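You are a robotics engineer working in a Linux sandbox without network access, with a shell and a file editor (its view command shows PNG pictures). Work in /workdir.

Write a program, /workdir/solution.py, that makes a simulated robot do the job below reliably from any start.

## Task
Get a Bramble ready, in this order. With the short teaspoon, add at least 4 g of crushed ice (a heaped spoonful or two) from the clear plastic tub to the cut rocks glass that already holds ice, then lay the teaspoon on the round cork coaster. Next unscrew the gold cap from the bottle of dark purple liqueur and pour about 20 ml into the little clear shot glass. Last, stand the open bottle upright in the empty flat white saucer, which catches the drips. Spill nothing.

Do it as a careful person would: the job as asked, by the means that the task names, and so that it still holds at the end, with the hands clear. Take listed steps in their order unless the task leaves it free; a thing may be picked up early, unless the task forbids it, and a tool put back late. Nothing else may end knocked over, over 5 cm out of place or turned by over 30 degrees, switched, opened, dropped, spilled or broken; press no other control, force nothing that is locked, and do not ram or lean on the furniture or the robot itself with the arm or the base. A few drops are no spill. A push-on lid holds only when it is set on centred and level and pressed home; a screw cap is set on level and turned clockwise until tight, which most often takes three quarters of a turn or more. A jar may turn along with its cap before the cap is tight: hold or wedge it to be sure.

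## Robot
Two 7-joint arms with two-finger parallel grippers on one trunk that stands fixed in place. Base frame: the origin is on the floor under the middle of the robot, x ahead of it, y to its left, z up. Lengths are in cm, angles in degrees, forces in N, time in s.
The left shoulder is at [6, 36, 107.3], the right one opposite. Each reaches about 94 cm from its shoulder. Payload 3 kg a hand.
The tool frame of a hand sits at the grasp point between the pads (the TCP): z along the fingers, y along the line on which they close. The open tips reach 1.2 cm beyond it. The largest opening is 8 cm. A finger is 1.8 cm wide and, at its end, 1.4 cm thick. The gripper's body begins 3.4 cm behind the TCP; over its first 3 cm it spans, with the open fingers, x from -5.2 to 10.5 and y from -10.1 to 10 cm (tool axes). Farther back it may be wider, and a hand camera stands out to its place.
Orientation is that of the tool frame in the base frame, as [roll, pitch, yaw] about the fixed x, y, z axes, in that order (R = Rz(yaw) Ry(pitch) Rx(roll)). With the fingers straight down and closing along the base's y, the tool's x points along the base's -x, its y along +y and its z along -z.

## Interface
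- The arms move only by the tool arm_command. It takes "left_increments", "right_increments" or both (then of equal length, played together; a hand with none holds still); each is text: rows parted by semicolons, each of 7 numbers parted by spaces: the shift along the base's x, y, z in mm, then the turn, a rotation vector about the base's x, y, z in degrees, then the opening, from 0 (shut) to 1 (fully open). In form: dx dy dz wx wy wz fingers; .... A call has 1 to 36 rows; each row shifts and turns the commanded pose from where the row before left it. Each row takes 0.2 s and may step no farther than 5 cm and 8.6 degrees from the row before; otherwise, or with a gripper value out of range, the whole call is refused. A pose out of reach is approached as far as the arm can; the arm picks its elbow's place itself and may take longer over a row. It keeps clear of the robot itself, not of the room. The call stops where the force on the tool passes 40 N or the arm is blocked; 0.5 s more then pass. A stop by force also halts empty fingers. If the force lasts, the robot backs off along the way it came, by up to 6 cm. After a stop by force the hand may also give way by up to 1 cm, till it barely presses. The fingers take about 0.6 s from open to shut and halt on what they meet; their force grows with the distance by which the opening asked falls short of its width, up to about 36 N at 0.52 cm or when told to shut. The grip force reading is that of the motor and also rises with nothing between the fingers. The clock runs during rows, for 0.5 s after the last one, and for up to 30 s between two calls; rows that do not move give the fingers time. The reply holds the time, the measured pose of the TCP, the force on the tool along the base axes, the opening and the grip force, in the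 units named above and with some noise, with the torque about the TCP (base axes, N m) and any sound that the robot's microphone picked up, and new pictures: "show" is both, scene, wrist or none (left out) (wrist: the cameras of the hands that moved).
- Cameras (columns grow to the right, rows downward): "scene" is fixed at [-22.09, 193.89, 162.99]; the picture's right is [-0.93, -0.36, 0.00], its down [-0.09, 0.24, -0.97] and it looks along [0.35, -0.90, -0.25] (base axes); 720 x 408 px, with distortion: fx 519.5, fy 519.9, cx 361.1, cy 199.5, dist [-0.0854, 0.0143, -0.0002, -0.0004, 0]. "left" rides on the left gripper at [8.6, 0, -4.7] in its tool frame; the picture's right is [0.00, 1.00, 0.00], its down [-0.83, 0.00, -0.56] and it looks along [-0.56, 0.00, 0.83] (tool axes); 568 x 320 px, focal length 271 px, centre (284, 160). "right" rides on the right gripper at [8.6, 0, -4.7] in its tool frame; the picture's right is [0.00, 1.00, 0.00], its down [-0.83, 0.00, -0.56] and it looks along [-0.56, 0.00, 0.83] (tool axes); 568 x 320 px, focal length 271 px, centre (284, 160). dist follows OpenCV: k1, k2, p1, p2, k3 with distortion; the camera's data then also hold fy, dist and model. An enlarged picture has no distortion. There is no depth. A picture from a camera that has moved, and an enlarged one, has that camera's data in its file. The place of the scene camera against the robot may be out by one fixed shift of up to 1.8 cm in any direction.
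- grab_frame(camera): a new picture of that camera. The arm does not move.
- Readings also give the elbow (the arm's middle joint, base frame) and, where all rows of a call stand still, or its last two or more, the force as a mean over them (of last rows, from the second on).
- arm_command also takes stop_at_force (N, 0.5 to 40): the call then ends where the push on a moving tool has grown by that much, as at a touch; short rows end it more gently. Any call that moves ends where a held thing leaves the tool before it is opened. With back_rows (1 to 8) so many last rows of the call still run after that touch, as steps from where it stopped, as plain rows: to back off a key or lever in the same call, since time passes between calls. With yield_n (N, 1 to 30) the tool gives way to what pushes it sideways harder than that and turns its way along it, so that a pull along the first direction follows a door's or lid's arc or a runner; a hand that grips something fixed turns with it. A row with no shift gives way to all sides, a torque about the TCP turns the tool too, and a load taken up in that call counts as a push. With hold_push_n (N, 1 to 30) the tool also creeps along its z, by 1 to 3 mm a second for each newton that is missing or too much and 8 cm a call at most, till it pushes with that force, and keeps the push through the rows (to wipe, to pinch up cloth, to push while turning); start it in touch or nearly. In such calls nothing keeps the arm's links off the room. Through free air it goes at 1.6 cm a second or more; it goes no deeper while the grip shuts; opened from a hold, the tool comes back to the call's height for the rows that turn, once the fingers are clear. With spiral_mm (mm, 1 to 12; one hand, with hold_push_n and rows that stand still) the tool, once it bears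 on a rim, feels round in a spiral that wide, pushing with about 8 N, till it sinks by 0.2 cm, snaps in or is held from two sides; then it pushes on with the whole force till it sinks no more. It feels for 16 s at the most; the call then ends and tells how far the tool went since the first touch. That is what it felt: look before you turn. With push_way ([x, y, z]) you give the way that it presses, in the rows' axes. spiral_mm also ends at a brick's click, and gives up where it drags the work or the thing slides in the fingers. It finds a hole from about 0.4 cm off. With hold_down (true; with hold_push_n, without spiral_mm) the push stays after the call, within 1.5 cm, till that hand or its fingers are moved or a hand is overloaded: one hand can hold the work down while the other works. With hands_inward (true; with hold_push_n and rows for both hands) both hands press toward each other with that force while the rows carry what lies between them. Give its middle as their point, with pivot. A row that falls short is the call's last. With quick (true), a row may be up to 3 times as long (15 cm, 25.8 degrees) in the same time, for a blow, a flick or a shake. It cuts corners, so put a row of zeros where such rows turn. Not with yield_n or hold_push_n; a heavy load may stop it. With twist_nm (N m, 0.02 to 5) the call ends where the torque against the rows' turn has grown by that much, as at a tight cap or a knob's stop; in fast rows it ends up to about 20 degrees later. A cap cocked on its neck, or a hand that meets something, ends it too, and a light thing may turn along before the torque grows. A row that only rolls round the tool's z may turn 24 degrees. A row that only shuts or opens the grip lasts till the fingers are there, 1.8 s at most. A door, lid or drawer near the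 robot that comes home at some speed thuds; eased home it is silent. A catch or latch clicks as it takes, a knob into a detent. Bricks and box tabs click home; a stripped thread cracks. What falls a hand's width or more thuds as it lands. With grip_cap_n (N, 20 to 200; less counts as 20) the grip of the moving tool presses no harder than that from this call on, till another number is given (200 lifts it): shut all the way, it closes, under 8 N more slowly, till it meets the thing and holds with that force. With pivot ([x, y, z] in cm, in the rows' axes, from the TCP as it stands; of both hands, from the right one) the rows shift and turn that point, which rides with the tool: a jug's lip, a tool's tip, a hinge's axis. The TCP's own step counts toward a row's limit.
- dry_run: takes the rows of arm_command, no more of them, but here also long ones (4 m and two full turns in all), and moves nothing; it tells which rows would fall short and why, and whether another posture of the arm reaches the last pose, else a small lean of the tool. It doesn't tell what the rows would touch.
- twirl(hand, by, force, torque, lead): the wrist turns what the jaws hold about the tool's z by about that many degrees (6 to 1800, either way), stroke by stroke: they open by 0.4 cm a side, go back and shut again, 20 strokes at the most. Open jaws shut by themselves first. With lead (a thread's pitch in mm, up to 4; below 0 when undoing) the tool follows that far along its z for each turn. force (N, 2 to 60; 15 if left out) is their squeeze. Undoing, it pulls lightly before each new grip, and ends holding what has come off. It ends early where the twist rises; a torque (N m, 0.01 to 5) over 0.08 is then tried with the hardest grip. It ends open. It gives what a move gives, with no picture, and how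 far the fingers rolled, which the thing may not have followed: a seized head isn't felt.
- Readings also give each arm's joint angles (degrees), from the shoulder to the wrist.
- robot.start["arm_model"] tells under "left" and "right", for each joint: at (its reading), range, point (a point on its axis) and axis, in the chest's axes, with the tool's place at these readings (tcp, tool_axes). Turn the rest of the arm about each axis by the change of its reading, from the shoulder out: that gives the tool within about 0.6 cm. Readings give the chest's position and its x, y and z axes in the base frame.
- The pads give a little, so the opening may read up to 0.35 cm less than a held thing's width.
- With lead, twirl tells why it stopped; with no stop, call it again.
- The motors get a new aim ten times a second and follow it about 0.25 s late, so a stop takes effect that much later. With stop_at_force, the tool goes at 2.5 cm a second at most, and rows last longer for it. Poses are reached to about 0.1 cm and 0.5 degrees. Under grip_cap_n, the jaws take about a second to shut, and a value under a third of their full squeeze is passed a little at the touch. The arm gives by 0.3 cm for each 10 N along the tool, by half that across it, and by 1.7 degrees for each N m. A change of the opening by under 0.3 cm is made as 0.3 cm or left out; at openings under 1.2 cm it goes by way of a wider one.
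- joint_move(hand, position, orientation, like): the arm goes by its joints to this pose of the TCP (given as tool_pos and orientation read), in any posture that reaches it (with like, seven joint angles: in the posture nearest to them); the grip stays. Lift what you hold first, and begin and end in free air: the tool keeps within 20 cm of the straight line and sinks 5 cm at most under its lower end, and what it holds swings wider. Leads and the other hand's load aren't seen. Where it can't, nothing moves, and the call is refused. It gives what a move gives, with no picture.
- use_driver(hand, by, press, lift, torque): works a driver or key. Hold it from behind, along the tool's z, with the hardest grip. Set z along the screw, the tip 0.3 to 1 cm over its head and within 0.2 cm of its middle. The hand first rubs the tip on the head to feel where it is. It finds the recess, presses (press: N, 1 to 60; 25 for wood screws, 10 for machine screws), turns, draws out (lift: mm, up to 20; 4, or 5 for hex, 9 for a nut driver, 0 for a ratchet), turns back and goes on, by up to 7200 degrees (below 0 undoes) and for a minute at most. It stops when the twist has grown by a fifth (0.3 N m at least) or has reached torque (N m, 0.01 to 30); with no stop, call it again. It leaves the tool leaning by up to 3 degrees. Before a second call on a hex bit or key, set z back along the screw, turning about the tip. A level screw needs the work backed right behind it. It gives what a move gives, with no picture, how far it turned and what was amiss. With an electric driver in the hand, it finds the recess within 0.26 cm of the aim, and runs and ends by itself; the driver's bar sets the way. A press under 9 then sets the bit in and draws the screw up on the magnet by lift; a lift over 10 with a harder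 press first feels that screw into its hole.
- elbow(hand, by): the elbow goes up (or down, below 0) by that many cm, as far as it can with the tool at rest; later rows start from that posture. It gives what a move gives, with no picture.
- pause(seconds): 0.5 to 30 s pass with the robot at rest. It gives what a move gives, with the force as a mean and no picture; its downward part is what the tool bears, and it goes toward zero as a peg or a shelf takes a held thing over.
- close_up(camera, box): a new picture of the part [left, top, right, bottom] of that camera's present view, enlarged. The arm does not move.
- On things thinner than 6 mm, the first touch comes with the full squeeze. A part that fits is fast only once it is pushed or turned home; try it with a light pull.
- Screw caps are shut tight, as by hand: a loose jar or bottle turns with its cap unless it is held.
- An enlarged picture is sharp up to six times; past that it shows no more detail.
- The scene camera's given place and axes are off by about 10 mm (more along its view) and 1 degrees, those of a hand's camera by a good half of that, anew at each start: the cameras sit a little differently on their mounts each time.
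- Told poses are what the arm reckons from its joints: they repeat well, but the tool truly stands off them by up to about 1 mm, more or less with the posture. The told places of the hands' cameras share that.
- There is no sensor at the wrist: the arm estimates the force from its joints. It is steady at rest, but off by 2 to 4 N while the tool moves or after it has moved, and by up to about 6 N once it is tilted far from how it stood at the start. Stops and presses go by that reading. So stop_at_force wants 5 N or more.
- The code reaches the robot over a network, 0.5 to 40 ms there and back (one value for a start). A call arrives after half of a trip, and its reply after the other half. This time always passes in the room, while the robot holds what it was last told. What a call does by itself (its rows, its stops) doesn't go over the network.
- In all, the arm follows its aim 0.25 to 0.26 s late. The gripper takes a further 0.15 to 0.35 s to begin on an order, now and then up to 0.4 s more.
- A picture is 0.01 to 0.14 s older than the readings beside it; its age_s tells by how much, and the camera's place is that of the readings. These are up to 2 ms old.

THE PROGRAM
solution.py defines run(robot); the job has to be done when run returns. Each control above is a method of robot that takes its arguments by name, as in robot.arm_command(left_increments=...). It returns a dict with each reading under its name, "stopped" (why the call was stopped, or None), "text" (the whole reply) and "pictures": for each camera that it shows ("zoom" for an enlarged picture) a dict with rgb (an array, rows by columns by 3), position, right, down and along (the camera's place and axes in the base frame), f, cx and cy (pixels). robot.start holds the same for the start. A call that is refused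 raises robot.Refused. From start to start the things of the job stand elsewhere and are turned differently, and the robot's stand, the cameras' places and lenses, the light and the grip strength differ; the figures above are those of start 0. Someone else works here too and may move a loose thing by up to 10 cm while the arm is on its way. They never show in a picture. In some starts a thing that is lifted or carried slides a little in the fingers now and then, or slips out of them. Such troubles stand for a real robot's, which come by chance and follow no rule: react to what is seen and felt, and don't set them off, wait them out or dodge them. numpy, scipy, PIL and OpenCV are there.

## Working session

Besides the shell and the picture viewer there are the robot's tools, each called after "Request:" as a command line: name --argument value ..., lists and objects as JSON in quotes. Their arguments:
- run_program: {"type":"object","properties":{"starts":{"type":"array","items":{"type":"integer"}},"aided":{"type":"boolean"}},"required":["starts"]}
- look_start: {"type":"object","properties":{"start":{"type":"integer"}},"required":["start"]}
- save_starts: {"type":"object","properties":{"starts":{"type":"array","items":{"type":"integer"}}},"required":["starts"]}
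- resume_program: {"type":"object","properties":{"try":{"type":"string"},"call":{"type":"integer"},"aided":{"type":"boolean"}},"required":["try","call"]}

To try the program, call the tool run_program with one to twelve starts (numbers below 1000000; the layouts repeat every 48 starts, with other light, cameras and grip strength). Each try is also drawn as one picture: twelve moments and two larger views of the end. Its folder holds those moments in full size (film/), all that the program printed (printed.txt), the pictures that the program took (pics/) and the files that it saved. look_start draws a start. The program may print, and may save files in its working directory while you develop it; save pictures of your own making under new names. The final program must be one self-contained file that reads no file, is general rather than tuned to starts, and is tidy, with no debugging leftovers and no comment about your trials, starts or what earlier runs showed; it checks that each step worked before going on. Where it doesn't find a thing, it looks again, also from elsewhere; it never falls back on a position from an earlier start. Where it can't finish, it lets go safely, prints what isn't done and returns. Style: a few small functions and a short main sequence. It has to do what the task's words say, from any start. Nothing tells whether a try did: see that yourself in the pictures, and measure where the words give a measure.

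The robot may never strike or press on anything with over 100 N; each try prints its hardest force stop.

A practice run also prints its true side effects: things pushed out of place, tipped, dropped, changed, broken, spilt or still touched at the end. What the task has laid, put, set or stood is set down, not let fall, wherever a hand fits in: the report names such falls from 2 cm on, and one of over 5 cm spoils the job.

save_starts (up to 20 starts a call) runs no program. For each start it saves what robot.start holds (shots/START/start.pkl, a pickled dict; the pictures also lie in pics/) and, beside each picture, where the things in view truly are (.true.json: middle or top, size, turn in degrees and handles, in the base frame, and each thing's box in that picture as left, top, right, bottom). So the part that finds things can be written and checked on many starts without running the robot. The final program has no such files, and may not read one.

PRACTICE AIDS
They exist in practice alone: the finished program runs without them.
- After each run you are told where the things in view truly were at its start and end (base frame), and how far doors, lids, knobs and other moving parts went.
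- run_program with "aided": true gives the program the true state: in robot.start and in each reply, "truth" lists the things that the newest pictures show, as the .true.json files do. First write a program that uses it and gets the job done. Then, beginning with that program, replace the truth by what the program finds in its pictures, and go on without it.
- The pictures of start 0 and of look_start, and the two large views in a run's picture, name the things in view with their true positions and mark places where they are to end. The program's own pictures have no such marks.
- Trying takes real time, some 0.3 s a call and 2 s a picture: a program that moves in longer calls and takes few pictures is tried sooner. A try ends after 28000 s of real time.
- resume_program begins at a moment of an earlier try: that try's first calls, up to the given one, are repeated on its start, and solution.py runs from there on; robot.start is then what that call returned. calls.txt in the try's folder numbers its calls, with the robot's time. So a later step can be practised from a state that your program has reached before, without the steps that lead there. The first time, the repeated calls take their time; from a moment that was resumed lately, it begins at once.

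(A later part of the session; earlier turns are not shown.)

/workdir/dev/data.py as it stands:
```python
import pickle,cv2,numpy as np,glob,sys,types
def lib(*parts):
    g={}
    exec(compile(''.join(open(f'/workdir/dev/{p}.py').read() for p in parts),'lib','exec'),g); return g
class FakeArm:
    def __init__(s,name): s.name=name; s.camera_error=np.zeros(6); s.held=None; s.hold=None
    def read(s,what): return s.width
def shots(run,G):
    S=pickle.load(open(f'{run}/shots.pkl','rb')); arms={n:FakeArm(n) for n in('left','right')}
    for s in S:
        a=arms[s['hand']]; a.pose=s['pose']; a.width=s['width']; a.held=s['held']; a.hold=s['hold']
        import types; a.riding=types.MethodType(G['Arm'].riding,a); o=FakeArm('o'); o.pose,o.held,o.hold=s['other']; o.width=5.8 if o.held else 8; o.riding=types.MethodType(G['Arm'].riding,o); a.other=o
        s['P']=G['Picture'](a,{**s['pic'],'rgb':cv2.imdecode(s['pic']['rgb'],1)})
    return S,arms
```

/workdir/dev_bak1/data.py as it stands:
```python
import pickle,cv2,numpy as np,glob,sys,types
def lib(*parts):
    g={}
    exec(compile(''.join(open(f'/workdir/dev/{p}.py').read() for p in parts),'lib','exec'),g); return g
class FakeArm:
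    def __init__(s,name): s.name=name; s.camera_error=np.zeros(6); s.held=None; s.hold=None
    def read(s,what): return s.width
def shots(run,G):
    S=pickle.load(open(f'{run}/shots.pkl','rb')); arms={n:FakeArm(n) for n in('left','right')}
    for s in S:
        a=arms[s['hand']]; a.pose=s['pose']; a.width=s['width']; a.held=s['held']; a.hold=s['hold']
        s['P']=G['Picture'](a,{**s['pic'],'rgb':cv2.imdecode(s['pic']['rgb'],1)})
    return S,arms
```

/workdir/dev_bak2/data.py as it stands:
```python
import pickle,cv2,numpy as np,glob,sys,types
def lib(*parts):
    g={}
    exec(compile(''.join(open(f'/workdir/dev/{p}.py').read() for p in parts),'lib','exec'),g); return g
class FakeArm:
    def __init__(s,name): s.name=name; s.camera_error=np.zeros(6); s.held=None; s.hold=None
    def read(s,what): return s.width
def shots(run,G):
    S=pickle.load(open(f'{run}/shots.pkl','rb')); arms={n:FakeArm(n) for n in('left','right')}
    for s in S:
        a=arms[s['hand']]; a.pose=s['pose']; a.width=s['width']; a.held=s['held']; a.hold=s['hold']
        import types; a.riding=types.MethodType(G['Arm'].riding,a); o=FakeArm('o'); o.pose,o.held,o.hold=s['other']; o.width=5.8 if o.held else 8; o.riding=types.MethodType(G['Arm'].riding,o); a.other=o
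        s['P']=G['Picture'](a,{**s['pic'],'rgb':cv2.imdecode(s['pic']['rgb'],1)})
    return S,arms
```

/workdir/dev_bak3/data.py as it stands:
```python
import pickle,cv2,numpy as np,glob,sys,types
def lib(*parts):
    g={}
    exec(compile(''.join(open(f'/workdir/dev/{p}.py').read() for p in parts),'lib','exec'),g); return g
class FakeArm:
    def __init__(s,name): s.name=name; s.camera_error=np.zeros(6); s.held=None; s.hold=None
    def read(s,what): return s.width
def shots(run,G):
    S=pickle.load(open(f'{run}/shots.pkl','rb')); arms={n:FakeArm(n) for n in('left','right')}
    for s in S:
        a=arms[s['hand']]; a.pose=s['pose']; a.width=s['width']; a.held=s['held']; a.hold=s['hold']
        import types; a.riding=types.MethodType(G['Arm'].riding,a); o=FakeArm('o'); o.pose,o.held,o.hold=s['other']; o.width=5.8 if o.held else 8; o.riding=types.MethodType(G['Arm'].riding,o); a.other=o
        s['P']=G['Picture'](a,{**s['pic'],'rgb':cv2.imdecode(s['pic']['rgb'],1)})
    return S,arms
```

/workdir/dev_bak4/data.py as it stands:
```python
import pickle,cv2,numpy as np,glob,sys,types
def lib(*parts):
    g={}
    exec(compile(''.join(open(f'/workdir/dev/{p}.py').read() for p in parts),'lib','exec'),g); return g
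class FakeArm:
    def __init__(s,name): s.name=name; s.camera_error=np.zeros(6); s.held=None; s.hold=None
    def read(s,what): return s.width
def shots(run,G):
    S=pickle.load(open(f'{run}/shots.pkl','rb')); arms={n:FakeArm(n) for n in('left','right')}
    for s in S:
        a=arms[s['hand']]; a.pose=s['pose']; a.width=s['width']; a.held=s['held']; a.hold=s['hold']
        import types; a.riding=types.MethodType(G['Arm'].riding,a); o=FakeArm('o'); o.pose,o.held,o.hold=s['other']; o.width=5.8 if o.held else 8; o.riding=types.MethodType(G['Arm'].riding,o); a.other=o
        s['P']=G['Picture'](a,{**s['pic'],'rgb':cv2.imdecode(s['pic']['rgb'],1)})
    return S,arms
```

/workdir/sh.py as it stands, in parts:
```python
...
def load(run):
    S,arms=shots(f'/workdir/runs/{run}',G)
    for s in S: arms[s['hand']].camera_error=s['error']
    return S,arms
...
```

Request:
run_program --starts '[48,49,50,51,52,54,55,57,60,61,62,63]' --aided true

```text
start 48: the program ran to its end; ended at 385 s after 303 calls; force stops 0; side effects: none; picture: runs/037_start48/film.png
truly, at the start (base frame, cm): teaspoon middle [56.4, 19.3, 90.7], turned 16.0 degrees; ice tub middle [72.0, 25.0, 94.3], turned 90.0 degrees; cut rocks glass middle [71.7, 3.7, 94.8], turned -85.0 degrees; spare coaster middle [56.6, 33.9, 90.3], turned 150.0 degrees; blackberry liqueur bottle middle [73.4, -16.3, 101.1], turned -77.0 degrees; shot glass middle [61.2, -12.6, 93.0], turned 30.0 degrees; lemon slice dish middle [56.8, -30.1, 90.9], turned -125.0 degrees; lid middle [73.4, -16.3, 111.6], turned -77.0 degrees; spirit measure middle [84.5, -17.5, 95.4], turned 90.0 degrees
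truly, at the end (base frame, cm): teaspoon middle [56.6, 34.5, 91.2], turned -80.0 degrees; ice tub middle [72.0, 25.0, 94.3], turned 90.0 degrees; cut rocks glass middle [71.7, 3.7, 94.8], turned -85.0 degrees; spare coaster middle [56.6, 33.9, 90.3], turned 150.0 degrees; blackberry liqueur bottle middle [56.8, -30.0, 101.6], turned -30.0 degrees; shot glass middle [61.2, -12.6, 93.0], turned 30.0 degrees; lemon slice dish middle [56.8, -30.1, 90.9], turned -125.0 degrees; lemon half middle [58.0, -75.0, 94.0], turned 140.0 degrees
truly, parts that move: top bar drawer unit drawer slides from 0 (shut) to 475 (open) mm: 0 at the start, 0 to 0 on the way, 0 at the end
= survey 0-53 cpu 27 roc 0.1 coa 0.1 bot 0.3 sho 0.1 sau 0.1 tub 0.1 tea 0.1 board 84
= add_ice 53-164 cpu 15 ice 2.8-6.4 1.61 0.40 1.33 0.37
= uncap 187-250 cpu 3 slid 0.0 cap [ 0.   0.1 -0. ] 0.84
= pour 271-356 cpu 13 82.0:0 85.4:7 85.5:2 85.5:4 85.5:6 85.5:7 86.1:10 86.0:13 86.0:15 86.0:17 86.0:18 80.8:18
  sight bottle right True miss 0.9/0 ['0.66'] shot 78 t 374.8
= stand_bottle 356-385 cpu 2 slid -0.2
Done: the ice is in, and 18 ml are poured.
end 385 real 1101

start 49: the program ran to its end; ended at 441 s after 332 calls; force stops 0; side effects: none; picture: runs/037_start49/film.png
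truly, at the start (base frame, cm): teaspoon middle [50.2, 23.5, 90.7], turned 144.0 degrees; ice tub middle [67.0, 30.0, 94.3], turned 90.0 degrees; cut rocks glass middle [61.1, 10.9, 94.8], turned 101.0 degrees; spare coaster middle [57.8, 48.7, 90.3], turned 105.0 degrees; blackberry liqueur bottle middle [47.0, -4.4, 101.1], turned -173.0 degrees; shot glass middle [56.1, -4.7, 93.0], turned 146.0 degrees; lemon slice dish middle [57.3, -41.1, 90.9], turned -113.0 degrees; lid middle [47.0, -4.4, 111.6], turned -173.0 degrees; stemmed bell jigger middle [88.5, 42.3, 97.3], turned 90.0 degrees
truly, at the end (base frame, cm): teaspoon middle [57.7, 49.4, 91.2], turned -80.0 degrees; ice tub middle [67.0, 30.0, 94.3], turned 90.0 degrees; cut rocks glass middle [61.1, 10.9, 94.8], turned 101.0 degrees; spare coaster middle [57.8, 48.7, 90.3], turned 105.0 degrees; blackberry liqueur bottle middle [57.1, -42.5, 101.6], turned 117.0 degrees; shot glass middle [56.1, -4.7, 93.0], turned 146.0 degrees; lemon slice dish middle [57.3, -41.1, 90.9], turned -113.0 degrees; lemon half middle [53.0, -70.0, 94.0], turned 140.0 degrees; lemon half middle [59.0, -61.5, 94.0], turned -170.0 degrees
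= survey 0-56 cpu 28 roc 0.1 coa 0.3 bot 0.1 sho 0.1 sau 0.2 tub 0.3 tea 0.2 board 85
= add_ice 56-214 cpu 22 ice 2.8-6.6 1.27 0.25 1.35 0.26
= uncap 238-300 cpu 3 slid 0.0 cap [-0.   0.1 -0.1] 0.80
= pour 322-408 cpu 13 87.0:0 87.0:1 87.0:4 87.0:6 87.3:7 87.6:10 87.6:13 87.6:15 87.6:18 82.7:18
  sight bottle right True miss 1.0/0 ['0.62'] shot 81 t 429.6
= stand_bottle 408-441 cpu 2 slid -0.1
Done: the ice is in, and 18 ml are poured.
end 441 real 1200

start 50: the program ran to its end; ended at 382 s after 303 calls; force stops 0; side effects: none; picture: runs/037_start50/film.png
truly, at the start (base frame, cm): teaspoon middle [59.9, 22.0, 90.7], turned -90.0 degrees; ice tub middle [77.0, 30.0, 94.3], turned 90.0 degrees; cut rocks glass middle [71.2, 9.9, 94.8], turned 172.0 degrees; spare coaster middle [58.8, 42.8, 90.3], turned 101.0 degrees; blackberry liqueur bottle middle [57.2, -6.3, 101.1], turned -95.0 degrees; shot glass middle [69.1, -0.4, 93.0], turned 54.0 degrees; lemon slice dish middle [68.3, -23.8, 90.9], turned 7.0 degrees; lid middle [57.2, -6.3, 111.6], turned -95.0 degrees
truly, at the end (base frame, cm): teaspoon middle [58.8, 43.5, 91.2], turned -80.0 degrees; ice tub middle [77.0, 30.0, 94.3], turned 90.0 degrees; cut rocks glass middle [71.2, 9.9, 94.8], turned 172.0 degrees; spare coaster middle [58.8, 42.8, 90.3], turned 101.0 degrees; blackberry liqueur bottle middle [68.4, -24.0, 101.6], turned -94.0 degrees; shot glass middle [69.1, -0.4, 93.0], turned 55.0 degrees; lemon slice dish middle [68.3, -23.8, 90.9], turned 7.0 degrees
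= survey 0-54 cpu 27 roc 0.1 coa 0.2 bot 0.1 sho 0.1 sau 0.0 tub 0.2 tea 0.2 board 85
= add_ice 54-157 cpu 14 ice 2.8-6.4 1.40 0.28 1.30 0.31
= uncap 181-244 cpu 3 slid 0.0 cap [ 0.1  0.1 -0.1] 0.87
= pour 269-350 cpu 12 85.3:0 85.7:2 85.7:4 85.7:5 86.2:7 86.2:10 86.2:12 86.2:14 86.2:15 86.6:17 86.6:20 81.5:20
= stand_bottle 350-382 cpu 3 slid -0.3
Done: the ice is in, and 20 ml are poured.
end 382 real 1051

start 51: the program ran to its end; ended at 441 s after 349 calls; force stops 0; side effects: none; picture: runs/037_start51/film.png
truly, at the start (base frame, cm): teaspoon middle [51.8, 19.4, 90.7], turned -89.0 degrees; ice tub middle [67.0, 25.0, 94.3], turned 90.0 degrees; cut rocks glass middle [67.2, 8.2, 94.8], turned -180.0 degrees; spare coaster middle [56.3, 42.8, 90.3], turned -62.0 degrees; blackberry liqueur bottle middle [62.0, -19.7, 101.1], turned 141.0 degrees; shot glass middle [53.7, 3.1, 93.0], turned 38.0 degrees; lemon slice dish middle [56.5, -41.6, 90.9], turned 2.0 degrees; lid middle [62.0, -19.7, 111.6], turned 141.0 degrees
truly, at the end (base frame, cm): teaspoon middle [56.1, 43.8, 91.2], turned -80.0 degrees; ice tub middle [67.0, 25.0, 94.3], turned 90.0 degrees; cut rocks glass middle [67.2, 8.2, 94.8], turned -180.0 degrees; spare coaster middle [56.3, 42.6, 90.3], turned -62.0 degrees; blackberry liqueur bottle middle [56.8, -41.0, 101.6], turned 116.0 degrees; shot glass middle [53.7, 3.1, 93.0], turned 38.0 degrees; lemon slice dish middle [56.5, -41.6, 90.9], turned 2.0 degrees; lemon half middle [53.0, -75.0, 94.0], turned 140.0 degrees; lemon half middle [59.0, -66.5, 94.0], turned -170.0 degrees
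truly, parts that move: top bar drawer unit drawer slides from 0 (shut) to 475 (open) mm: 0 at the start, 0 to 0 on the way, 0 at the end
= survey 0-55 cpu 26 roc 0.4 coa 0.3 bot 0.1 sho 0.1 sau 0.2 tub 0.1 tea 0.4 board 83
  ** MOVED teaspoon [51.8 19.4 90.7] -> [48.2 18.1 90.7] yaw -89.0 -88.0 tilt 7 t 87.2 89.7
  refit empty bowl True off [-1.6  0.1 -0.7] 11 -> [ 0.   0.1 -0.3] 2 True w 0.52 shot 30 0.14 0.54
= add_ice 55-218 cpu 22 ice 2.8-6.6 1.18 0.25 1.55 1.02 1.50 0.32
= uncap 242-305 cpu 3 slid 0.1 cap [-0.  -0.1 -0.1] 0.75
= pour 328-408 cpu 12 87.6:0 88.0:6 88.0:4 88.0:7 88.0:9 88.0:11 88.0:13 88.0:13 88.5:15 88.5:17 88.5:18 84.0:19
= stand_bottle 408-441 cpu 2 slid -0.1
Done: the ice is in, and 19 ml are poured.
end 441 real 1216

start 52: the program ran to its end; ended at 438 s after 329 calls; force stops 0; side effects: none; picture: runs/037_start52/film.png
truly, at the start (base frame, cm): teaspoon middle [58.5, 17.9, 90.7], turned -95.0 degrees; ice tub middle [72.0, 25.0, 94.3], turned 90.0 degrees; cut rocks glass middle [67.4, 2.0, 94.8], turned 37.0 degrees; spare coaster middle [57.5, 39.7, 90.3], turned 163.0 degrees; blackberry liqueur bottle middle [73.2, -19.6, 101.1], turned 167.0 degrees; shot glass middle [60.5, -12.5, 93.0], turned -45.0 degrees; lemon slice dish middle [54.4, -40.3, 90.9], turned 92.0 degrees; lid middle [73.2, -19.6, 111.6], turned 167.0 degrees
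truly, at the end (base frame, cm): teaspoon middle [57.1, 40.4, 91.2], turned -79.0 degrees; ice tub middle [72.0, 25.0, 94.3], turned 90.0 degrees; cut rocks glass middle [67.4, 2.0, 94.8], turned 37.0 degrees; spare coaster middle [57.1, 39.6, 90.3], turned 163.0 degrees; blackberry liqueur bottle middle [54.5, -40.1, 101.6], turned 152.0 degrees; shot glass middle [60.5, -12.5, 93.0], turned -45.0 degrees; lemon slice dish middle [54.4, -40.3, 90.9], turned 92.0 degrees; lemon half middle [58.0, -75.0, 94.0], turned 140.0 degrees
truly, parts that move: top bar drawer unit drawer slides from 0 (shut) to 475 (open) mm: 0 at the start, 0 to 0 on the way, 0 at the end
= survey 0-55 cpu 29 roc 0.2 coa 0.2 bot 0.1 sho 0.0 sau 0.1 tub 0.0 tea 0.3 board 85
= add_ice 55-211 cpu 21 ice 2.6-6.4 1.38 0.30 1.45 0.37
= uncap 237-302 cpu 3 slid 0.0 cap [ 0.   0.1 -0.1] 0.82
= pour 325-406 cpu 12 86.6:0 86.6:3 86.6:7 86.6:9 86.6:12 86.6:13 86.6:15 87.0:16 87.0:18 82.0:20
  sight bottle right True miss 1.4/0 ['0.54', '0.54'] shot 81 t 426.7
= stand_bottle 406-438 cpu 3 slid -0.2
Done: the ice is in, and 20 ml are poured.
end 438 real 1185

start 54: the program ran to its end; ended at 445 s after 329 calls; force stops 0; side effects: none; picture: runs/037_start54/film.png
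truly, at the start (base frame, cm): teaspoon middle [49.7, 23.7, 90.7], turned 117.0 degrees; ice tub middle [67.0, 30.0, 94.3], turned 90.0 degrees; cut rocks glass middle [65.2, 7.8, 94.8], turned -54.0 degrees; spare coaster middle [58.7, 49.2, 90.3], turned -10.0 degrees; blackberry liqueur bottle middle [69.4, -28.1, 101.1], turned 163.0 degrees; shot glass middle [54.0, 4.5, 93.0], turned 100.0 degrees; lemon slice dish middle [59.3, -10.2, 90.9], turned 106.0 degrees; lid middle [69.4, -28.1, 111.6], turned 163.0 degrees
truly, at the end (base frame, cm): teaspoon middle [58.6, 49.8, 91.2], turned -80.0 degrees; ice tub middle [67.0, 30.0, 94.3], turned 90.0 degrees; cut rocks glass middle [65.2, 7.8, 94.8], turned -54.0 degrees; spare coaster middle [58.7, 49.1, 90.3], turned -10.0 degrees; blackberry liqueur bottle middle [59.5, -10.4, 101.6], turned -142.0 degrees; shot glass middle [54.0, 4.5, 93.0], turned 100.0 degrees; lemon slice dish middle [59.3, -10.2, 90.9], turned 106.0 degrees; lemon half middle [53.0, -70.0, 94.0], turned 140.0 degrees; lemon half middle [59.0, -61.5, 94.0], turned -170.0 degrees
truly, parts that move: top bar drawer unit drawer slides from 0 (shut) to 475 (open) mm: 0 at the start, 0 to 0 on the way, 0 at the end
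= survey 0-53 cpu 26 roc 0.1 coa 0.1 bot 0.2 sho 0.1 sau 0.1 tub 0.1 tea 0.1 board 83
  sight teaspoon left True miss 1.2/3 ['0.39', '0.30'] shot 14 t 86.1
= add_ice 53-215 cpu 26 ice 2.6-6.2 1.47 0.40 1.47 0.43
  sight bottle right True miss 0.9/0 ['0.61', '0.59'] shot 37 t 247.8
= uncap 239-315 cpu 2 slid 0.0 cap [-0.   0.  -0.1] 0.82
= pour 336-418 cpu 11 85.3:0 85.8:1 85.8:4 85.8:8 85.8:10 85.8:12 85.8:13 86.2:16 86.2:18 86.2:21 81.4:20
= stand_bottle 418-445 cpu 2 slid -0.2
Done: the ice is in, and 20 ml are poured.
end 445 real 1153

start 55: the program ran to its end; ended at 427 s after 329 calls; force stops 0; side effects: none; picture: runs/037_start55/film.png
truly, at the start (base frame, cm): teaspoon middle [55.2, 21.4, 90.7], turned -140.0 degrees; ice tub middle [72.0, 30.0, 94.3], turned 90.0 degrees; cut rocks glass middle [71.4, 4.9, 94.8], turned -22.0 degrees; spare coaster middle [56.9, 36.1, 90.3], turned 85.0 degrees; blackberry liqueur bottle middle [65.0, -34.9, 101.1], turned 64.0 degrees; shot glass middle [57.4, -1.2, 93.0], turned 88.0 degrees; lemon slice dish middle [63.5, -18.7, 90.9], turned 123.0 degrees; lid middle [65.0, -34.9, 111.6], turned 64.0 degrees
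truly, at the end (base frame, cm): teaspoon middle [56.8, 36.9, 91.2], turned -80.0 degrees; ice tub middle [72.0, 30.0, 94.3], turned 90.0 degrees; cut rocks glass middle [71.4, 4.9, 94.8], turned -22.0 degrees; spare coaster middle [56.9, 36.0, 90.3], turned 85.0 degrees; blackberry liqueur bottle middle [63.7, -18.3, 101.6], turned 115.0 degrees; shot glass middle [57.4, -1.2, 93.0], turned 88.0 degrees; lemon slice dish middle [63.5, -18.7, 90.9], turned 123.0 degrees; lemon half middle [58.0, -70.0, 94.0], turned 140.0 degrees; lid middle [53.5, 49.4, 91.0], turned -96.0 degrees
= survey 0-54 cpu 28 roc 0.1 coa 0.0 bot 0.1 sho 0.1 sau 0.1 tub 0.1 tea 0.0 board 85
= add_ice 54-205 cpu 22 ice 2.8-6.6 1.28 0.32 1.33 0.35
= uncap 226-293 cpu 3 slid -0.0 cap [-0.2 -0.   0.2] 0.82
= pour 316-394 cpu 12 87.1:0 87.0:1 87.5:4 87.5:7 87.5:11 87.5:13 87.5:15 87.5:16 87.5:18 82.8:19
= stand_bottle 394-427 cpu 2 slid -0.2
Done: the ice is in, and 19 ml are poured.
end 427 real 1115

start 57: the program ran to its end; ended at 491 s after 369 calls; force stops 0; side effects: none; picture: runs/037_start57/film.png
truly, at the start (base frame, cm): teaspoon middle [61.6, 29.8, 90.7], turned 148.0 degrees; ice tub middle [77.0, 25.0, 94.3], turned 90.0 degrees; cut rocks glass middle [72.2, 3.7, 94.8], turned 177.0 degrees; spare coaster middle [69.5, 43.7, 90.3], turned -93.0 degrees; blackberry liqueur bottle middle [58.2, -16.5, 101.1], turned -162.0 degrees; shot glass middle [69.8, -6.3, 93.0], turned -102.0 degrees; lemon slice dish middle [61.2, -46.2, 90.9], turned 59.0 degrees; lid middle [58.2, -16.5, 111.6], turned -162.0 degrees
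truly, at the end (base frame, cm): teaspoon middle [69.4, 44.4, 91.2], turned -80.0 degrees; ice tub middle [77.0, 25.0, 94.3], turned 90.0 degrees; cut rocks glass middle [72.2, 3.7, 94.8], turned 177.0 degrees; spare coaster middle [69.5, 43.7, 90.3], turned -93.0 degrees; blackberry liqueur bottle middle [60.7, -46.5, 101.6], turned 150.0 degrees; shot glass middle [69.8, -6.3, 93.0], turned -102.0 degrees; lemon slice dish middle [61.2, -46.2, 90.9], turned 59.0 degrees
truly, parts that move: right glass cupboard door turns from 0 (shut) to 108 (open) degrees: 0 at the start, 0 to 0 on the way, 0 at the end; top bar drawer unit drawer slides from 0 (shut) to 475 (open) mm: 0 at the start, 0 to 0 on the way, 0 at the end; kitchen scale tare button slides from 0 (shut) to 2 (open) mm: -0 at the start, -0 to -0 on the way, -0 at the end
= survey 0-55 cpu 27 roc 0.0 coa 0.3 bot 0.1 sho 0.2 sau 0.3 tub 0.3 tea 0.1 board 85
  ** MOVED teaspoon [57.7 29.5 90.7] -> [59.8 27.4 90.7] yaw 86.0 90.0 tilt 10 t 124.8 126.4
  ** MOVED teaspoon [59.8 27.4 90.7] -> [60.6 26.7 90.7] yaw 90.0 93.0 tilt 8 t 126.4 126.4
  sight teaspoon left True miss 1.7/6 ['0.58', '0.62'] shot 16 t 126.4
  ** MOVED teaspoon [60.6 26.7 90.7] -> [62.2 25.  90.7] yaw 93.0 92.0 tilt 13 t 126.4 129.3
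  ** MOVED teaspoon [62.4 25.  90.7] -> [59.2 26.3 90.7] yaw 92.0 87.0 tilt 2 t 159.9 162.4
= add_ice 55-259 cpu 38 ice 2.6-6.4 1.35 0.44 1.36 0.38
= uncap 283-348 cpu 4 slid 0.3 cap [-0.1  0.  -0.2] 0.86
  stop: arm_command stopped in row 5 (left hand): the held thing left the tool; the commanded pose is now the measured one t 357.4 ['set_down', 'touch_down', 'follow']
Setback: the left arm did not get there: stopped in row 5 (left hand): the held thing left the tool; the commanded pose is now the measured one.
  sight cap left True miss 41.7/0 ['0.32', '0.47'] shot 46 t 375.7
= pour 380-458 cpu 12 85.8:9 85.8:3 85.8:6 85.8:8 85.8:9 86.1:11 86.1:12 86.1:15 86.1:17 81.5:18
= stand_bottle 458-491 cpu 3 slid 0.1
Done: the ice is in, and 18 ml are poured.
end 491 real 1215

start 60: the program ran to its end; ended at 449 s after 339 calls; force stops 0; side effects: none; picture: runs/037_start60/film.png
truly, at the start (base frame, cm): teaspoon middle [59.4, 31.9, 90.7], turned 123.0 degrees; ice tub middle [75.0, 29.9, 94.3], turned -91.0 degrees; cut rocks glass middle [73.6, 12.6, 94.8], turned 88.0 degrees; spare coaster middle [63.3, 49.9, 90.3], turned -19.0 degrees; blackberry liqueur bottle middle [79.4, -18.3, 101.1], turned 15.0 degrees; shot glass middle [64.4, 2.5, 93.0], turned 134.0 degrees; lemon slice dish middle [65.2, -40.6, 90.9], turned -1.0 degrees; lid middle [79.4, -18.3, 111.6], turned 15.0 degrees
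truly, at the end (base frame, cm): teaspoon middle [63.9, 50.3, 91.2], turned -140.0 degrees; ice tub middle [75.0, 29.9, 94.3], turned -91.0 degrees; cut rocks glass middle [73.6, 12.6, 94.8], turned 88.0 degrees; spare coaster middle [63.3, 49.9, 90.3], turned -19.0 degrees; blackberry liqueur bottle middle [65.0, -40.3, 101.6], turned -20.0 degrees; shot glass middle [64.4, 2.5, 93.0], turned 134.0 degrees; lemon slice dish middle [65.2, -40.6, 90.9], turned -1.0 degrees
truly, parts that move: top bar drawer unit drawer slides from 0 (shut) to 475 (open) mm: 0 at the start, 0 to 0 on the way, 0 at the end
= survey 0-57 cpu 28 roc 0.1 coa 0.3 bot 0.1 sho 0.1 sau 0.1 tub 0.3 tea 0.2 board 87
= add_ice 57-210 cpu 20 ice 2.6-6.6 1.42 0.28 1.46 0.29
= uncap 235-312 cpu 3 slid 0.0 cap [-0.1  0.   0.1] 0.81
= pour 333-416 cpu 12 87.5:0 87.4:4 87.4:2 87.9:2 87.9:5 87.9:8 87.9:11 87.9:13 87.9:15 87.9:16 88.3:17 88.3:20 83.5:20
  sight bottle right True miss 1.7/0 ['0.60', '0.60'] shot 86 t 436.4
= stand_bottle 416-450 cpu 3 slid -0.1
Done: the ice is in, and 20 ml are poured.
end 450 real 1240

start 61: the program ran to its end; ended at 368 s after 301 calls; force stops 0; side effects: none; picture: runs/037_start61/film.png
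truly, at the start (base frame, cm): teaspoon middle [51.3, 24.0, 90.7], turned -86.0 degrees; ice tub middle [72.0, 30.0, 94.3], turned 90.0 degrees; cut rocks glass middle [66.0, 14.2, 94.8], turned -177.0 degrees; spare coaster middle [54.2, 38.7, 90.3], turned -164.0 degrees; blackberry liqueur bottle middle [68.0, -10.6, 101.1], turned 23.0 degrees; shot glass middle [56.3, 7.8, 93.0], turned 65.0 degrees; lemon slice dish middle [58.6, -38.8, 90.9], turned 173.0 degrees; lid middle [68.0, -10.6, 111.6], turned 23.0 degrees
truly, at the end (base frame, cm): teaspoon middle [54.3, 39.4, 91.2], turned -99.0 degrees; ice tub middle [72.0, 30.0, 94.3], turned 90.0 degrees; cut rocks glass middle [66.0, 14.2, 94.8], turned -178.0 degrees; spare coaster middle [54.2, 38.6, 90.3], turned -164.0 degrees; blackberry liqueur bottle middle [58.5, -38.6, 101.6], turned -27.0 degrees; shot glass middle [56.3, 7.8, 93.0], turned 65.0 degrees; lemon slice dish middle [58.6, -38.8, 90.9], turned 173.0 degrees; lemon half middle [58.0, -70.0, 94.0], turned 140.0 degrees
truly, parts that move: right glass cupboard door turns from 0 (shut) to 108 (open) degrees: 0 at the start, 0 to 0 on the way, 0 at the end; top bar drawer unit drawer slides from 0 (shut) to 475 (open) mm: 0 at the start, 0 to 0 on the way, 0 at the end
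= survey 0-52 cpu 27 roc 0.3 coa 0.1 bot 0.1 sho 0.1 sau 0.1 tub 0.2 tea 0.2 board 86
= add_ice 52-152 cpu 12 ice 3.0-6.6 1.57 0.73 1.55 0.72
= uncap 176-237 cpu 3 slid -0.0 cap [-0.1  0.1 -0.1] 0.83
= pour 260-337 cpu 11 86.7:0 87.3:4 87.3:5 87.3:9 87.3:12 87.3:15 87.3:16 87.3:18 82.3:19
  sight bottle right True miss 1.5/0 ['0.61', '0.61'] shot 78 t 357.5
= stand_bottle 337-368 cpu 2 slid -0.2
Done: the ice is in, and 19 ml are poured.
end 368 real 970

start 62: the program ran to its end; ended at 433 s after 343 calls; force stops 0; side effects: none; picture: runs/037_start62/film.png
truly, at the start (base frame, cm): teaspoon middle [54.2, 17.9, 90.7], turned -149.0 degrees; ice tub middle [72.0, 30.0, 94.3], turned 90.0 degrees; cut rocks glass middle [70.3, 12.7, 94.8], turned 104.0 degrees; spare coaster middle [55.9, 33.9, 90.3], turned -44.0 degrees; blackberry liqueur bottle middle [67.8, -3.3, 101.1], turned -110.0 degrees; shot glass middle [58.1, 7.4, 93.0], turned -139.0 degrees; lemon slice dish middle [60.7, -27.5, 90.9], turned -27.0 degrees; lid middle [67.8, -3.3, 111.6], turned -110.0 degrees
truly, at the end (base frame, cm): teaspoon middle [55.9, 34.5, 91.2], turned -80.0 degrees; ice tub middle [72.0, 30.0, 94.3], turned 90.0 degrees; cut rocks glass middle [70.3, 12.7, 94.8], turned 104.0 degrees; spare coaster middle [55.9, 33.9, 90.3], turned -44.0 degrees; blackberry liqueur bottle middle [60.4, -27.4, 101.6], turned -157.0 degrees; shot glass middle [58.1, 7.4, 93.0], turned -139.0 degrees; lemon slice dish middle [60.7, -27.5, 90.9], turned -27.0 degrees; lemon half middle [58.0, -70.0, 94.0], turned 140.0 degrees
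truly, parts that move: top bar drawer unit drawer slides from 0 (shut) to 475 (open) mm: 0 at the start, 0 to 0 on the way, 0 at the end
= survey 0-54 cpu 26 roc 0.1 coa 0.1 bot 0.2 sho 0.1 sau 0.1 tub 0.1 tea 0.2 board 84
  sight teaspoon left False miss 0.2/1 ['0.34', '0.24'] shot 13 t 73.2
  sight teaspoon left False miss 0.1/1 ['0.35', '0.38'] shot 15 t 89.0
  sight teaspoon left False miss 0.1/1 ['0.34', '0.29'] shot 16 t 92.4
= add_ice 54-219 cpu 27 ice 2.6-6.4 1.72 0.56 1.66 0.62
= uncap 242-304 cpu 3 slid -0.0 cap [-0.   0.  -0.1] 0.87
= pour 326-402 cpu 12 86.7:2 86.6:6 86.6:9 86.6:11 86.6:14 86.6:15 86.6:17 86.6:18 81.8:18
= stand_bottle 402-433 cpu 2 slid -0.1
Done: the ice is in, and 18 ml are poured.
end 433 real 1136

start 63: the program ran to its end; ended at 384 s after 297 calls; force stops 0; side effects: none; picture: runs/037_start63/film.png
truly, at the start (base frame, cm): teaspoon middle [54.6, 12.5, 90.7], turned -49.0 degrees; ice tub middle [72.0, 25.0, 94.3], turned 90.0 degrees; cut rocks glass middle [70.9, 0.5, 94.8], turned -93.0 degrees; spare coaster middle [59.0, 34.7, 90.3], turned -178.0 degrees; blackberry liqueur bottle middle [73.2, -20.1, 101.1], turned -148.0 degrees; shot glass middle [62.1, -3.2, 93.0], turned -78.0 degrees; lemon slice dish middle [64.5, -33.4, 90.9], turned -179.0 degrees; lid middle [73.2, -20.1, 111.6], turned -148.0 degrees; steel shaker middle [89.5, -27.5, 99.8], turned 90.0 degrees; spirit measure middle [84.5, -17.5, 95.4], turned 90.0 degrees; bar spoon middle [81.6, -34.5, 91.4], turned 91.0 degrees
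truly, at the end (base frame, cm): teaspoon middle [59.0, 35.3, 91.2], turned -100.0 degrees; ice tub middle [72.0, 25.0, 94.3], turned 90.0 degrees; cut rocks glass middle [70.9, 0.5, 94.8], turned -93.0 degrees; spare coaster middle [59.0, 34.7, 90.3], turned -178.0 degrees; blackberry liqueur bottle middle [64.5, -33.8, 101.6], turned -121.0 degrees; shot glass middle [62.1, -3.2, 93.0], turned -78.0 degrees; lemon slice dish middle [64.5, -33.4, 90.9], turned -179.0 degrees; lemon half middle [58.0, -75.0, 94.0], turned 140.0 degrees
truly, parts that move: top bar drawer unit drawer slides from 0 (shut) to 475 (open) mm: 0 at the start, 0 to 0 on the way, 0 at the end
= survey 0-53 cpu 26 roc 0.1 coa 0.2 bot 0.1 sho 0.1 sau 0.1 tub 0.2 tea 0.2 board 83
= add_ice 53-167 cpu 14 ice 2.8-6.6 1.26 0.22 1.09 0.31
= uncap 190-256 cpu 3 slid 0.3 cap [0.1 0.  0. ] 0.81
= pour 278-356 cpu 12 85.5:7 85.5:3 85.5:7 85.5:9 85.5:11 85.5:13 85.8:14 85.8:17 85.8:19 80.9:20
= stand_bottle 356-384 cpu 3 slid -0.2
Done: the ice is in, and 20 ml are poured.
end 384 real 993
```

View /workdir/runs/037_start57/film.png

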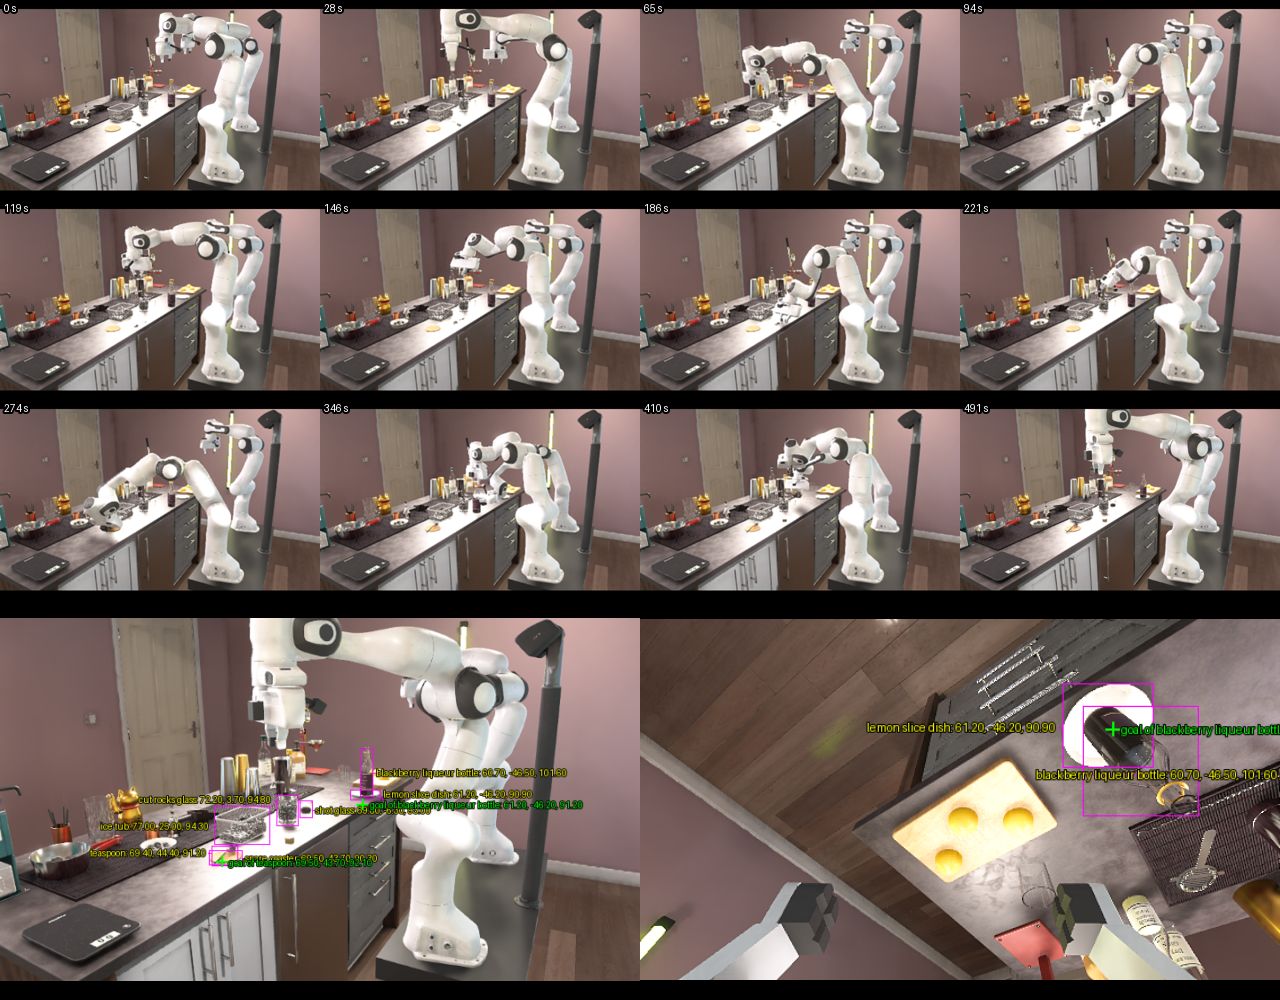

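```bash
cd /workdir && grep -n -B12 -A25 "held thing left" runs/037_start57/log.txt | cut -c1-260 | head -70; cat sh.py
```

```text
40-  stop: arm_command stopped in row 15 (left hand): the force on the tool changed by as much as was asked; the commanded pose now lies on the row's line, as far along as the tool go t 273.7 ['lay_spoon', 'set_down', 'touch_down']
41-  sight teaspoon left True miss 0.1/1 ['0.59', '0.59'] shot 39 t 276.2
42-  sight coaster left True miss 0.1/0 ['0.72'] shot 40 t 276.2
43-= lay_spoon 259-283 cpu 3
44-== uncap 283.0 call 188
45-  sight bottle right True miss 0.2/0 ['0.68'] shot 41 t 290.1
46-  sight bottle right True miss 0.1/0 ['0.67'] shot 42 t 291.5
47-  sight bottle right True miss 0.4/0 ['0.63'] shot 43 t 292.5
48-  stop: arm_command stopped in row 13 (right hand): the force on the tool changed by as much as was asked; the commanded pose now lies on the row's line, as far along as the tool g t 307.2 ['lower_bottle', 'lower_bottle', 'touch_down']
49-  stop: twirl it has come off its thread and is still held t 345.7 ['persist', 'persist', 'uncap']
50-= uncap 283-348 cpu 4 slid 0.3 cap [-0.1  0.  -0.2] 0.86
51-== put_cap_away 347.9 call 218
52:  stop: arm_command stopped in row 5 (left hand): the held thing left the tool; the commanded pose is now the measured one t 357.4 ['set_down', 'touch_down', 'follow']
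53-  sight cap left True miss 41.7/0 ['0.32', '0.47'] shot 46 t 375.7
54-= put_cap_away 348-380 cpu 3
55-== pour 379.5 call 244
56-  sight shot glass left True miss 0.1/0 ['0.85'] shot 47 t 385.8
57-  sight shot glass left True miss 0.3/0 ['0.89'] shot 48 t 402.7
58-  refit neck True off [-0.2 -0.1 -0. ] 2 -> [-0.2 -0.1  0.2] 2 True w 5.78 shot 50 0.64 0.64
59-= pour 380-458 cpu 12 85.8:9 85.8:3 85.8:6 85.8:8 85.8:9 86.1:11 86.1:12 86.1:15 86.1:17 81.5:18
60-== stand_bottle 457.5 call 346
61-  sight saucer left True miss 0.3/0 ['0.68'] shot 86 t 468.9
62-  stop: arm_command stopped in row 16 (right hand): the force on the tool changed by as much as was asked; the commanded pose now lies on the row's line, as far along as the tool g t 474.2 ['lower_bottle', 'lower_bottle', 'touch_down']
63-  sight bottle right True miss 0.5/0 ['0.63'] shot 87 t 477.9
64-  sight saucer left True miss 0.3/0 ['0.57', '0.57'] shot 88 t 477.9
65-= stand_bottle 458-491 cpu 3 slid 0.1
66-end 491 real 1215
"""python3 sh.py run out cols [tag|indices] [crop]"""
import sys; sys.path.insert(0,'/workdir/dev')
from data import *; from mont import mont
G=lib('p1_motion','p2_camera','p2b_vision','p2c_looks'); globals().update(G); np.set_printoptions(precision=2,suppress=True,linewidth=200)
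def load(run):
    S,arms=shots(f'/workdir/runs/{run}',G)
    for s in S: arms[s['hand']].camera_error=s['error']
    return S,arms
def tp(s,n):
    t=s['truth'][n]; return (t['centre'][0],t['centre'][1],t['yaw'] if n in ("tub","teaspoon") else 0)
def lab(im,t):
    im=np.ascontiguousarray(im[:,:,::-1]); cv2.putText(im,t,(3,14),0,.45,(0,0,0),3); cv2.putText(im,t,(3,14),0,.45,(0,255,0),1); return im
def bowlcrop(s,r=50,k=2,marks=True):
    p,R=s['pose']; pos,ax=p+R@s['hold'][0],R@s['hold'][1]; P=s['P']; x,y=P.pixels(pos+ax@BOWL).astype(int)
    im=cv2.resize(P.rgb,None,fx=k,fy=k,interpolation=cv2.INTER_CUBIC)
    if marks:
        for u,v in P.pixels(pos+np.array(bowl(2.25,1.4,14))@ax.T): cv2.circle(im,(int((u+.5)*k),int((v+.5)*k)),1,(255,0,0),-1)
    return im[max(0,(y-r)*k):(y+r+25)*k,(x-r)*k:(x+r)*k]
if __name__=='__main__':
    S,_=load(sys.argv[1]); sel=sys.argv[4:]
    idx=[i for i,s in enumerate(S) if str(i) in sel or s['tag'] in sel]
    mont([lab(S[i]['P'].rgb,f"{i} {S[i]['tag']} {S[i]['time']}") for i in idx],int(sys.argv[3]),sys.argv[2])
```

```bash
cd /workdir && python3 sh.py 037_start57 /tmp/a.png 2 46 47 86 88 && python3 - <<'E'
from sh import *
S,_=load('037_start57')
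for i in (45,46,47,86,88):
    print(i,S[i]['time'],S[i]['truth'].get('cap'), list(S[i]['truth']))
E
grep -n "35[0-9]\.[0-9]" runs/037_start57/calls.txt | cut -c1-200 | head
```

```text
45 316.8 {'name': 'lid', 'centre': [60.2, 4.9, 112.4], 'size': [3.1, 3.1, 2.0], 'yaw': 175.0, 'tilt': 2, 'foot_top_z': [111.3, 113.4], 't': 316.8} ['teaspoon', 'tub', 'rocks glass', 'coaster', 'bottle', 'shot glass', 'saucer', 'cap']
46 375.7 {'name': 'lid', 'centre': [59.1, 22.8, 91.0], 'size': [3.1, 3.1, 2.0], 'yaw': 141.0, 'tilt': 0, 'foot_top_z': [90.0, 92.0], 't': 362.8, 'held': True} ['teaspoon', 'tub', 'rocks glass', 'coaster', 'bottle', 'shot glass', 'saucer', 'cap']
47 385.8 {'name': 'lid', 'centre': [59.1, 22.8, 91.0], 'size': [3.1, 3.1, 2.0], 'yaw': 141.0, 'tilt': 0, 'foot_top_z': [90.0, 92.0], 't': 385.8} ['teaspoon', 'tub', 'rocks glass', 'coaster', 'bottle', 'shot glass', 'saucer', 'cap']
86 468.9 {'name': 'lid', 'centre': [59.1, 22.8, 91.0], 'size': [3.1, 3.1, 2.0], 'yaw': 141.0, 'tilt': 0, 'foot_top_z': [90.0, 92.0], 't': 454.1} ['teaspoon', 'tub', 'rocks glass', 'coaster', 'bottle', 'shot glass', 'saucer', 'cap']
88 477.9 {'name': 'lid', 'centre': [59.1, 22.8, 91.0], 'size': [3.1, 3.1, 2.0], 'yaw': 141.0, 'tilt': 0, 'foot_top_z': [90.0, 92.0], 't': 454.1} ['teaspoon', 'tub', 'rocks glass', 'coaster', 'bottle', 'shot glass', 'saucer', 'cap']
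221:221 352.2 s joint_move
222:222 352.3 s dry_run
223:223 353.8 s arm_command
224:224 357.4 s arm_command
225:225 357.6 s dry_run
226:226 359.7 s arm_command
```

View /tmp/a.png

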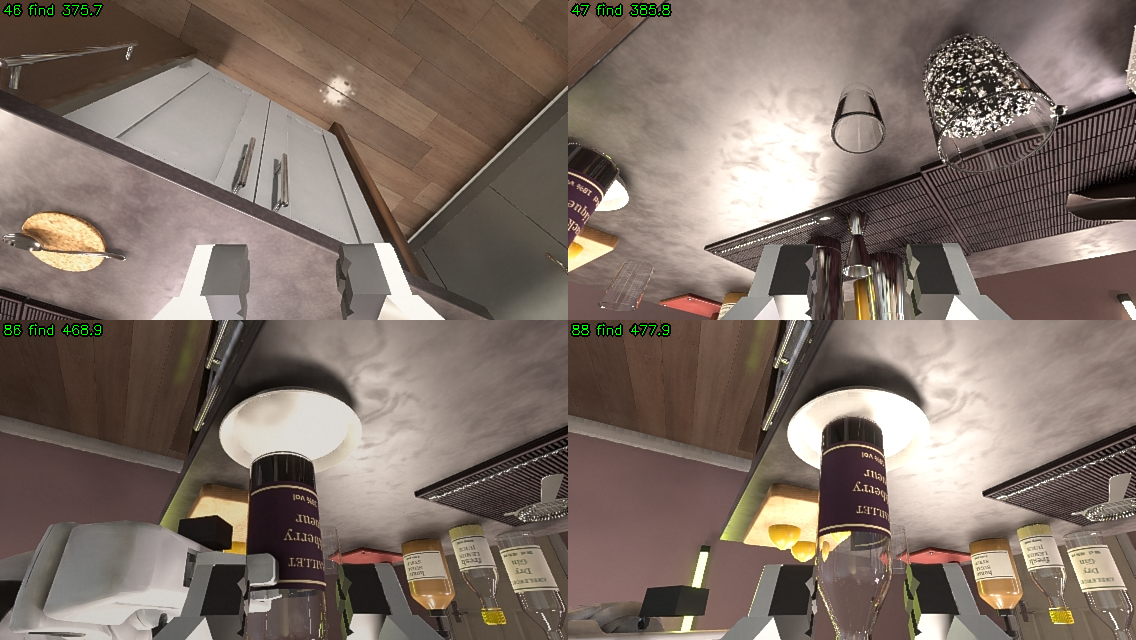

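```bash
cd /workdir && ls runs | tr '\n' ' ' | cut -c1-3000; echo; ls runs/037_start57; ls dev; cat dev/e13.py; grep -n "lower_bottle\|uncap" runs/036_start8/log.txt runs/036_start56/log.txt | cut -c1-250
```

```text
003_start0 004_start0 005_start0 006_start0 007_start0 008_start0 009_start0 010_start0 011_start0 012_start0 013_start0 013_start1 014_start0 015_start0 016_start1 016_start12 016_start13 016_start21 016_start26 016_start3 016_start4 016_start8 017_start4 018_start0 018_start2 018_start5 018_start8 019_start10 019_start11 019_start2 019_start5 019_start6 019_start7 019_start8 019_start9 020_start1 020_start10 020_start11 020_start12 020_start28 020_start3 020_start6 020_start7 021_start1 022_start1 023_start10 023_start11 023_start13 023_start21 023_start26 023_start28 023_start4 023_start6 024_start11 025_start0 025_start10 025_start11 025_start12 025_start14 025_start15 025_start16 025_start17 026_start10 026_start11 027_start10 027_start11 027_start12 027_start14 028_start10 028_start11 028_start12 028_start17 029_start10 029_start11 029_start26 030_start18 030_start19 030_start20 030_start22 030_start23 030_start24 030_start25 030_start26 031_start25 032_start18 033_start12 034_start24 035_start2 035_start27 035_start29 035_start30 035_start31 035_start5 035_start8 035_start9 036_start5 036_start53 036_start56 036_start58 036_start59 036_start72 036_start76 036_start8 037_start48 037_start49 037_start50 037_start51 037_start52 037_start54 037_start55 037_start57 037_start60 037_start61 037_start62 037_start63 

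calls.txt
film
film.png
log.txt
pics
printed.txt
shots.pkl
solution.py
base0.py
base1.py
data.py
devrun.py
e1.py
e10.py
e10b.py
e11.py
e12.py
e13.py
e2.py
e3.py
e4.py
e5.py
e6.py
e7.py
e8.py
e9.py
io_.py
kin.py
mock.py
p1_motion.py
p2_camera.py
p2b_vision.py
p2c_looks.py
p3_job.py
spy.py
stub.py
stub_vision.py
trace.py

def run(robot):
    VERBOSE[0]=False
    bar,arm=resumed(robot); g=(*truth(bar.arms[0],'shot glass')[0][:2],0) if truth(bar.arms[0],'shot glass') else bar.places['shot glass']
    arm=min(bar.arms,key=lambda a:apart(a.shoulder,g)); out=[]
    arm.grip(0.9)
    paths=[[(over(g,4.2+up),tool_axes(h,lean)) for up,lean in((12,45),(0,45),(14,45),(14,0),(14,-40),(14,-70))] for h in range(0,360,20)]
    path=paths[arm.reach(paths,skip=['shot glass'])]
    arm.follow(path[1:2],pace=1.5); arm.grip(0.0); print(arm.read('width'))
    arm.follow(path[2:],pace=1.5); robot.pause(seconds=4); arm.follow(path[4:0:-1],pace=2); arm.grip(0.9); arm.follow(path[:1])
runs/036_start8/log.txt:35:== uncap 239.2 call 164
runs/036_start8/log.txt:39:  stop: twirl it has come off its thread and is still held t 306.0 ['persist', 'persist', 'uncap']
runs/036_start8/log.txt:40:= uncap 239-308 cpu 2 slid -0.8 cap [-0.1  0.1 -0.2] 0.89
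runs/036_start8/log.txt:51:  stop: arm_command stopped in row 16 (right hand): the force on the tool changed by as much as was asked; the commanded pose now lies on the row's line, as far along as the tool g t 460.7 ['lower_bottle', 'lower_bottle', '
runs/036_start56/log.txt:44:== uncap 287.4 call 193
runs/036_start56/log.txt:48:  stop: twirl it has come off its thread and is still held t 354.1 ['persist', 'persist', 'uncap']
runs/036_start56/log.txt:49:= uncap 287-356 cpu 3 slid -0.8 cap [ 0.   0.  -0.2] 0.85
runs/036_start56/log.txt:61:  stop: arm_command stopped in row 17 (right hand): the force on the tool changed by as much as was asked; the commanded pose now lies on the row's line, as far along as the tool g t 514.7 ['lower_bottle', 'lower_bottle', 
```

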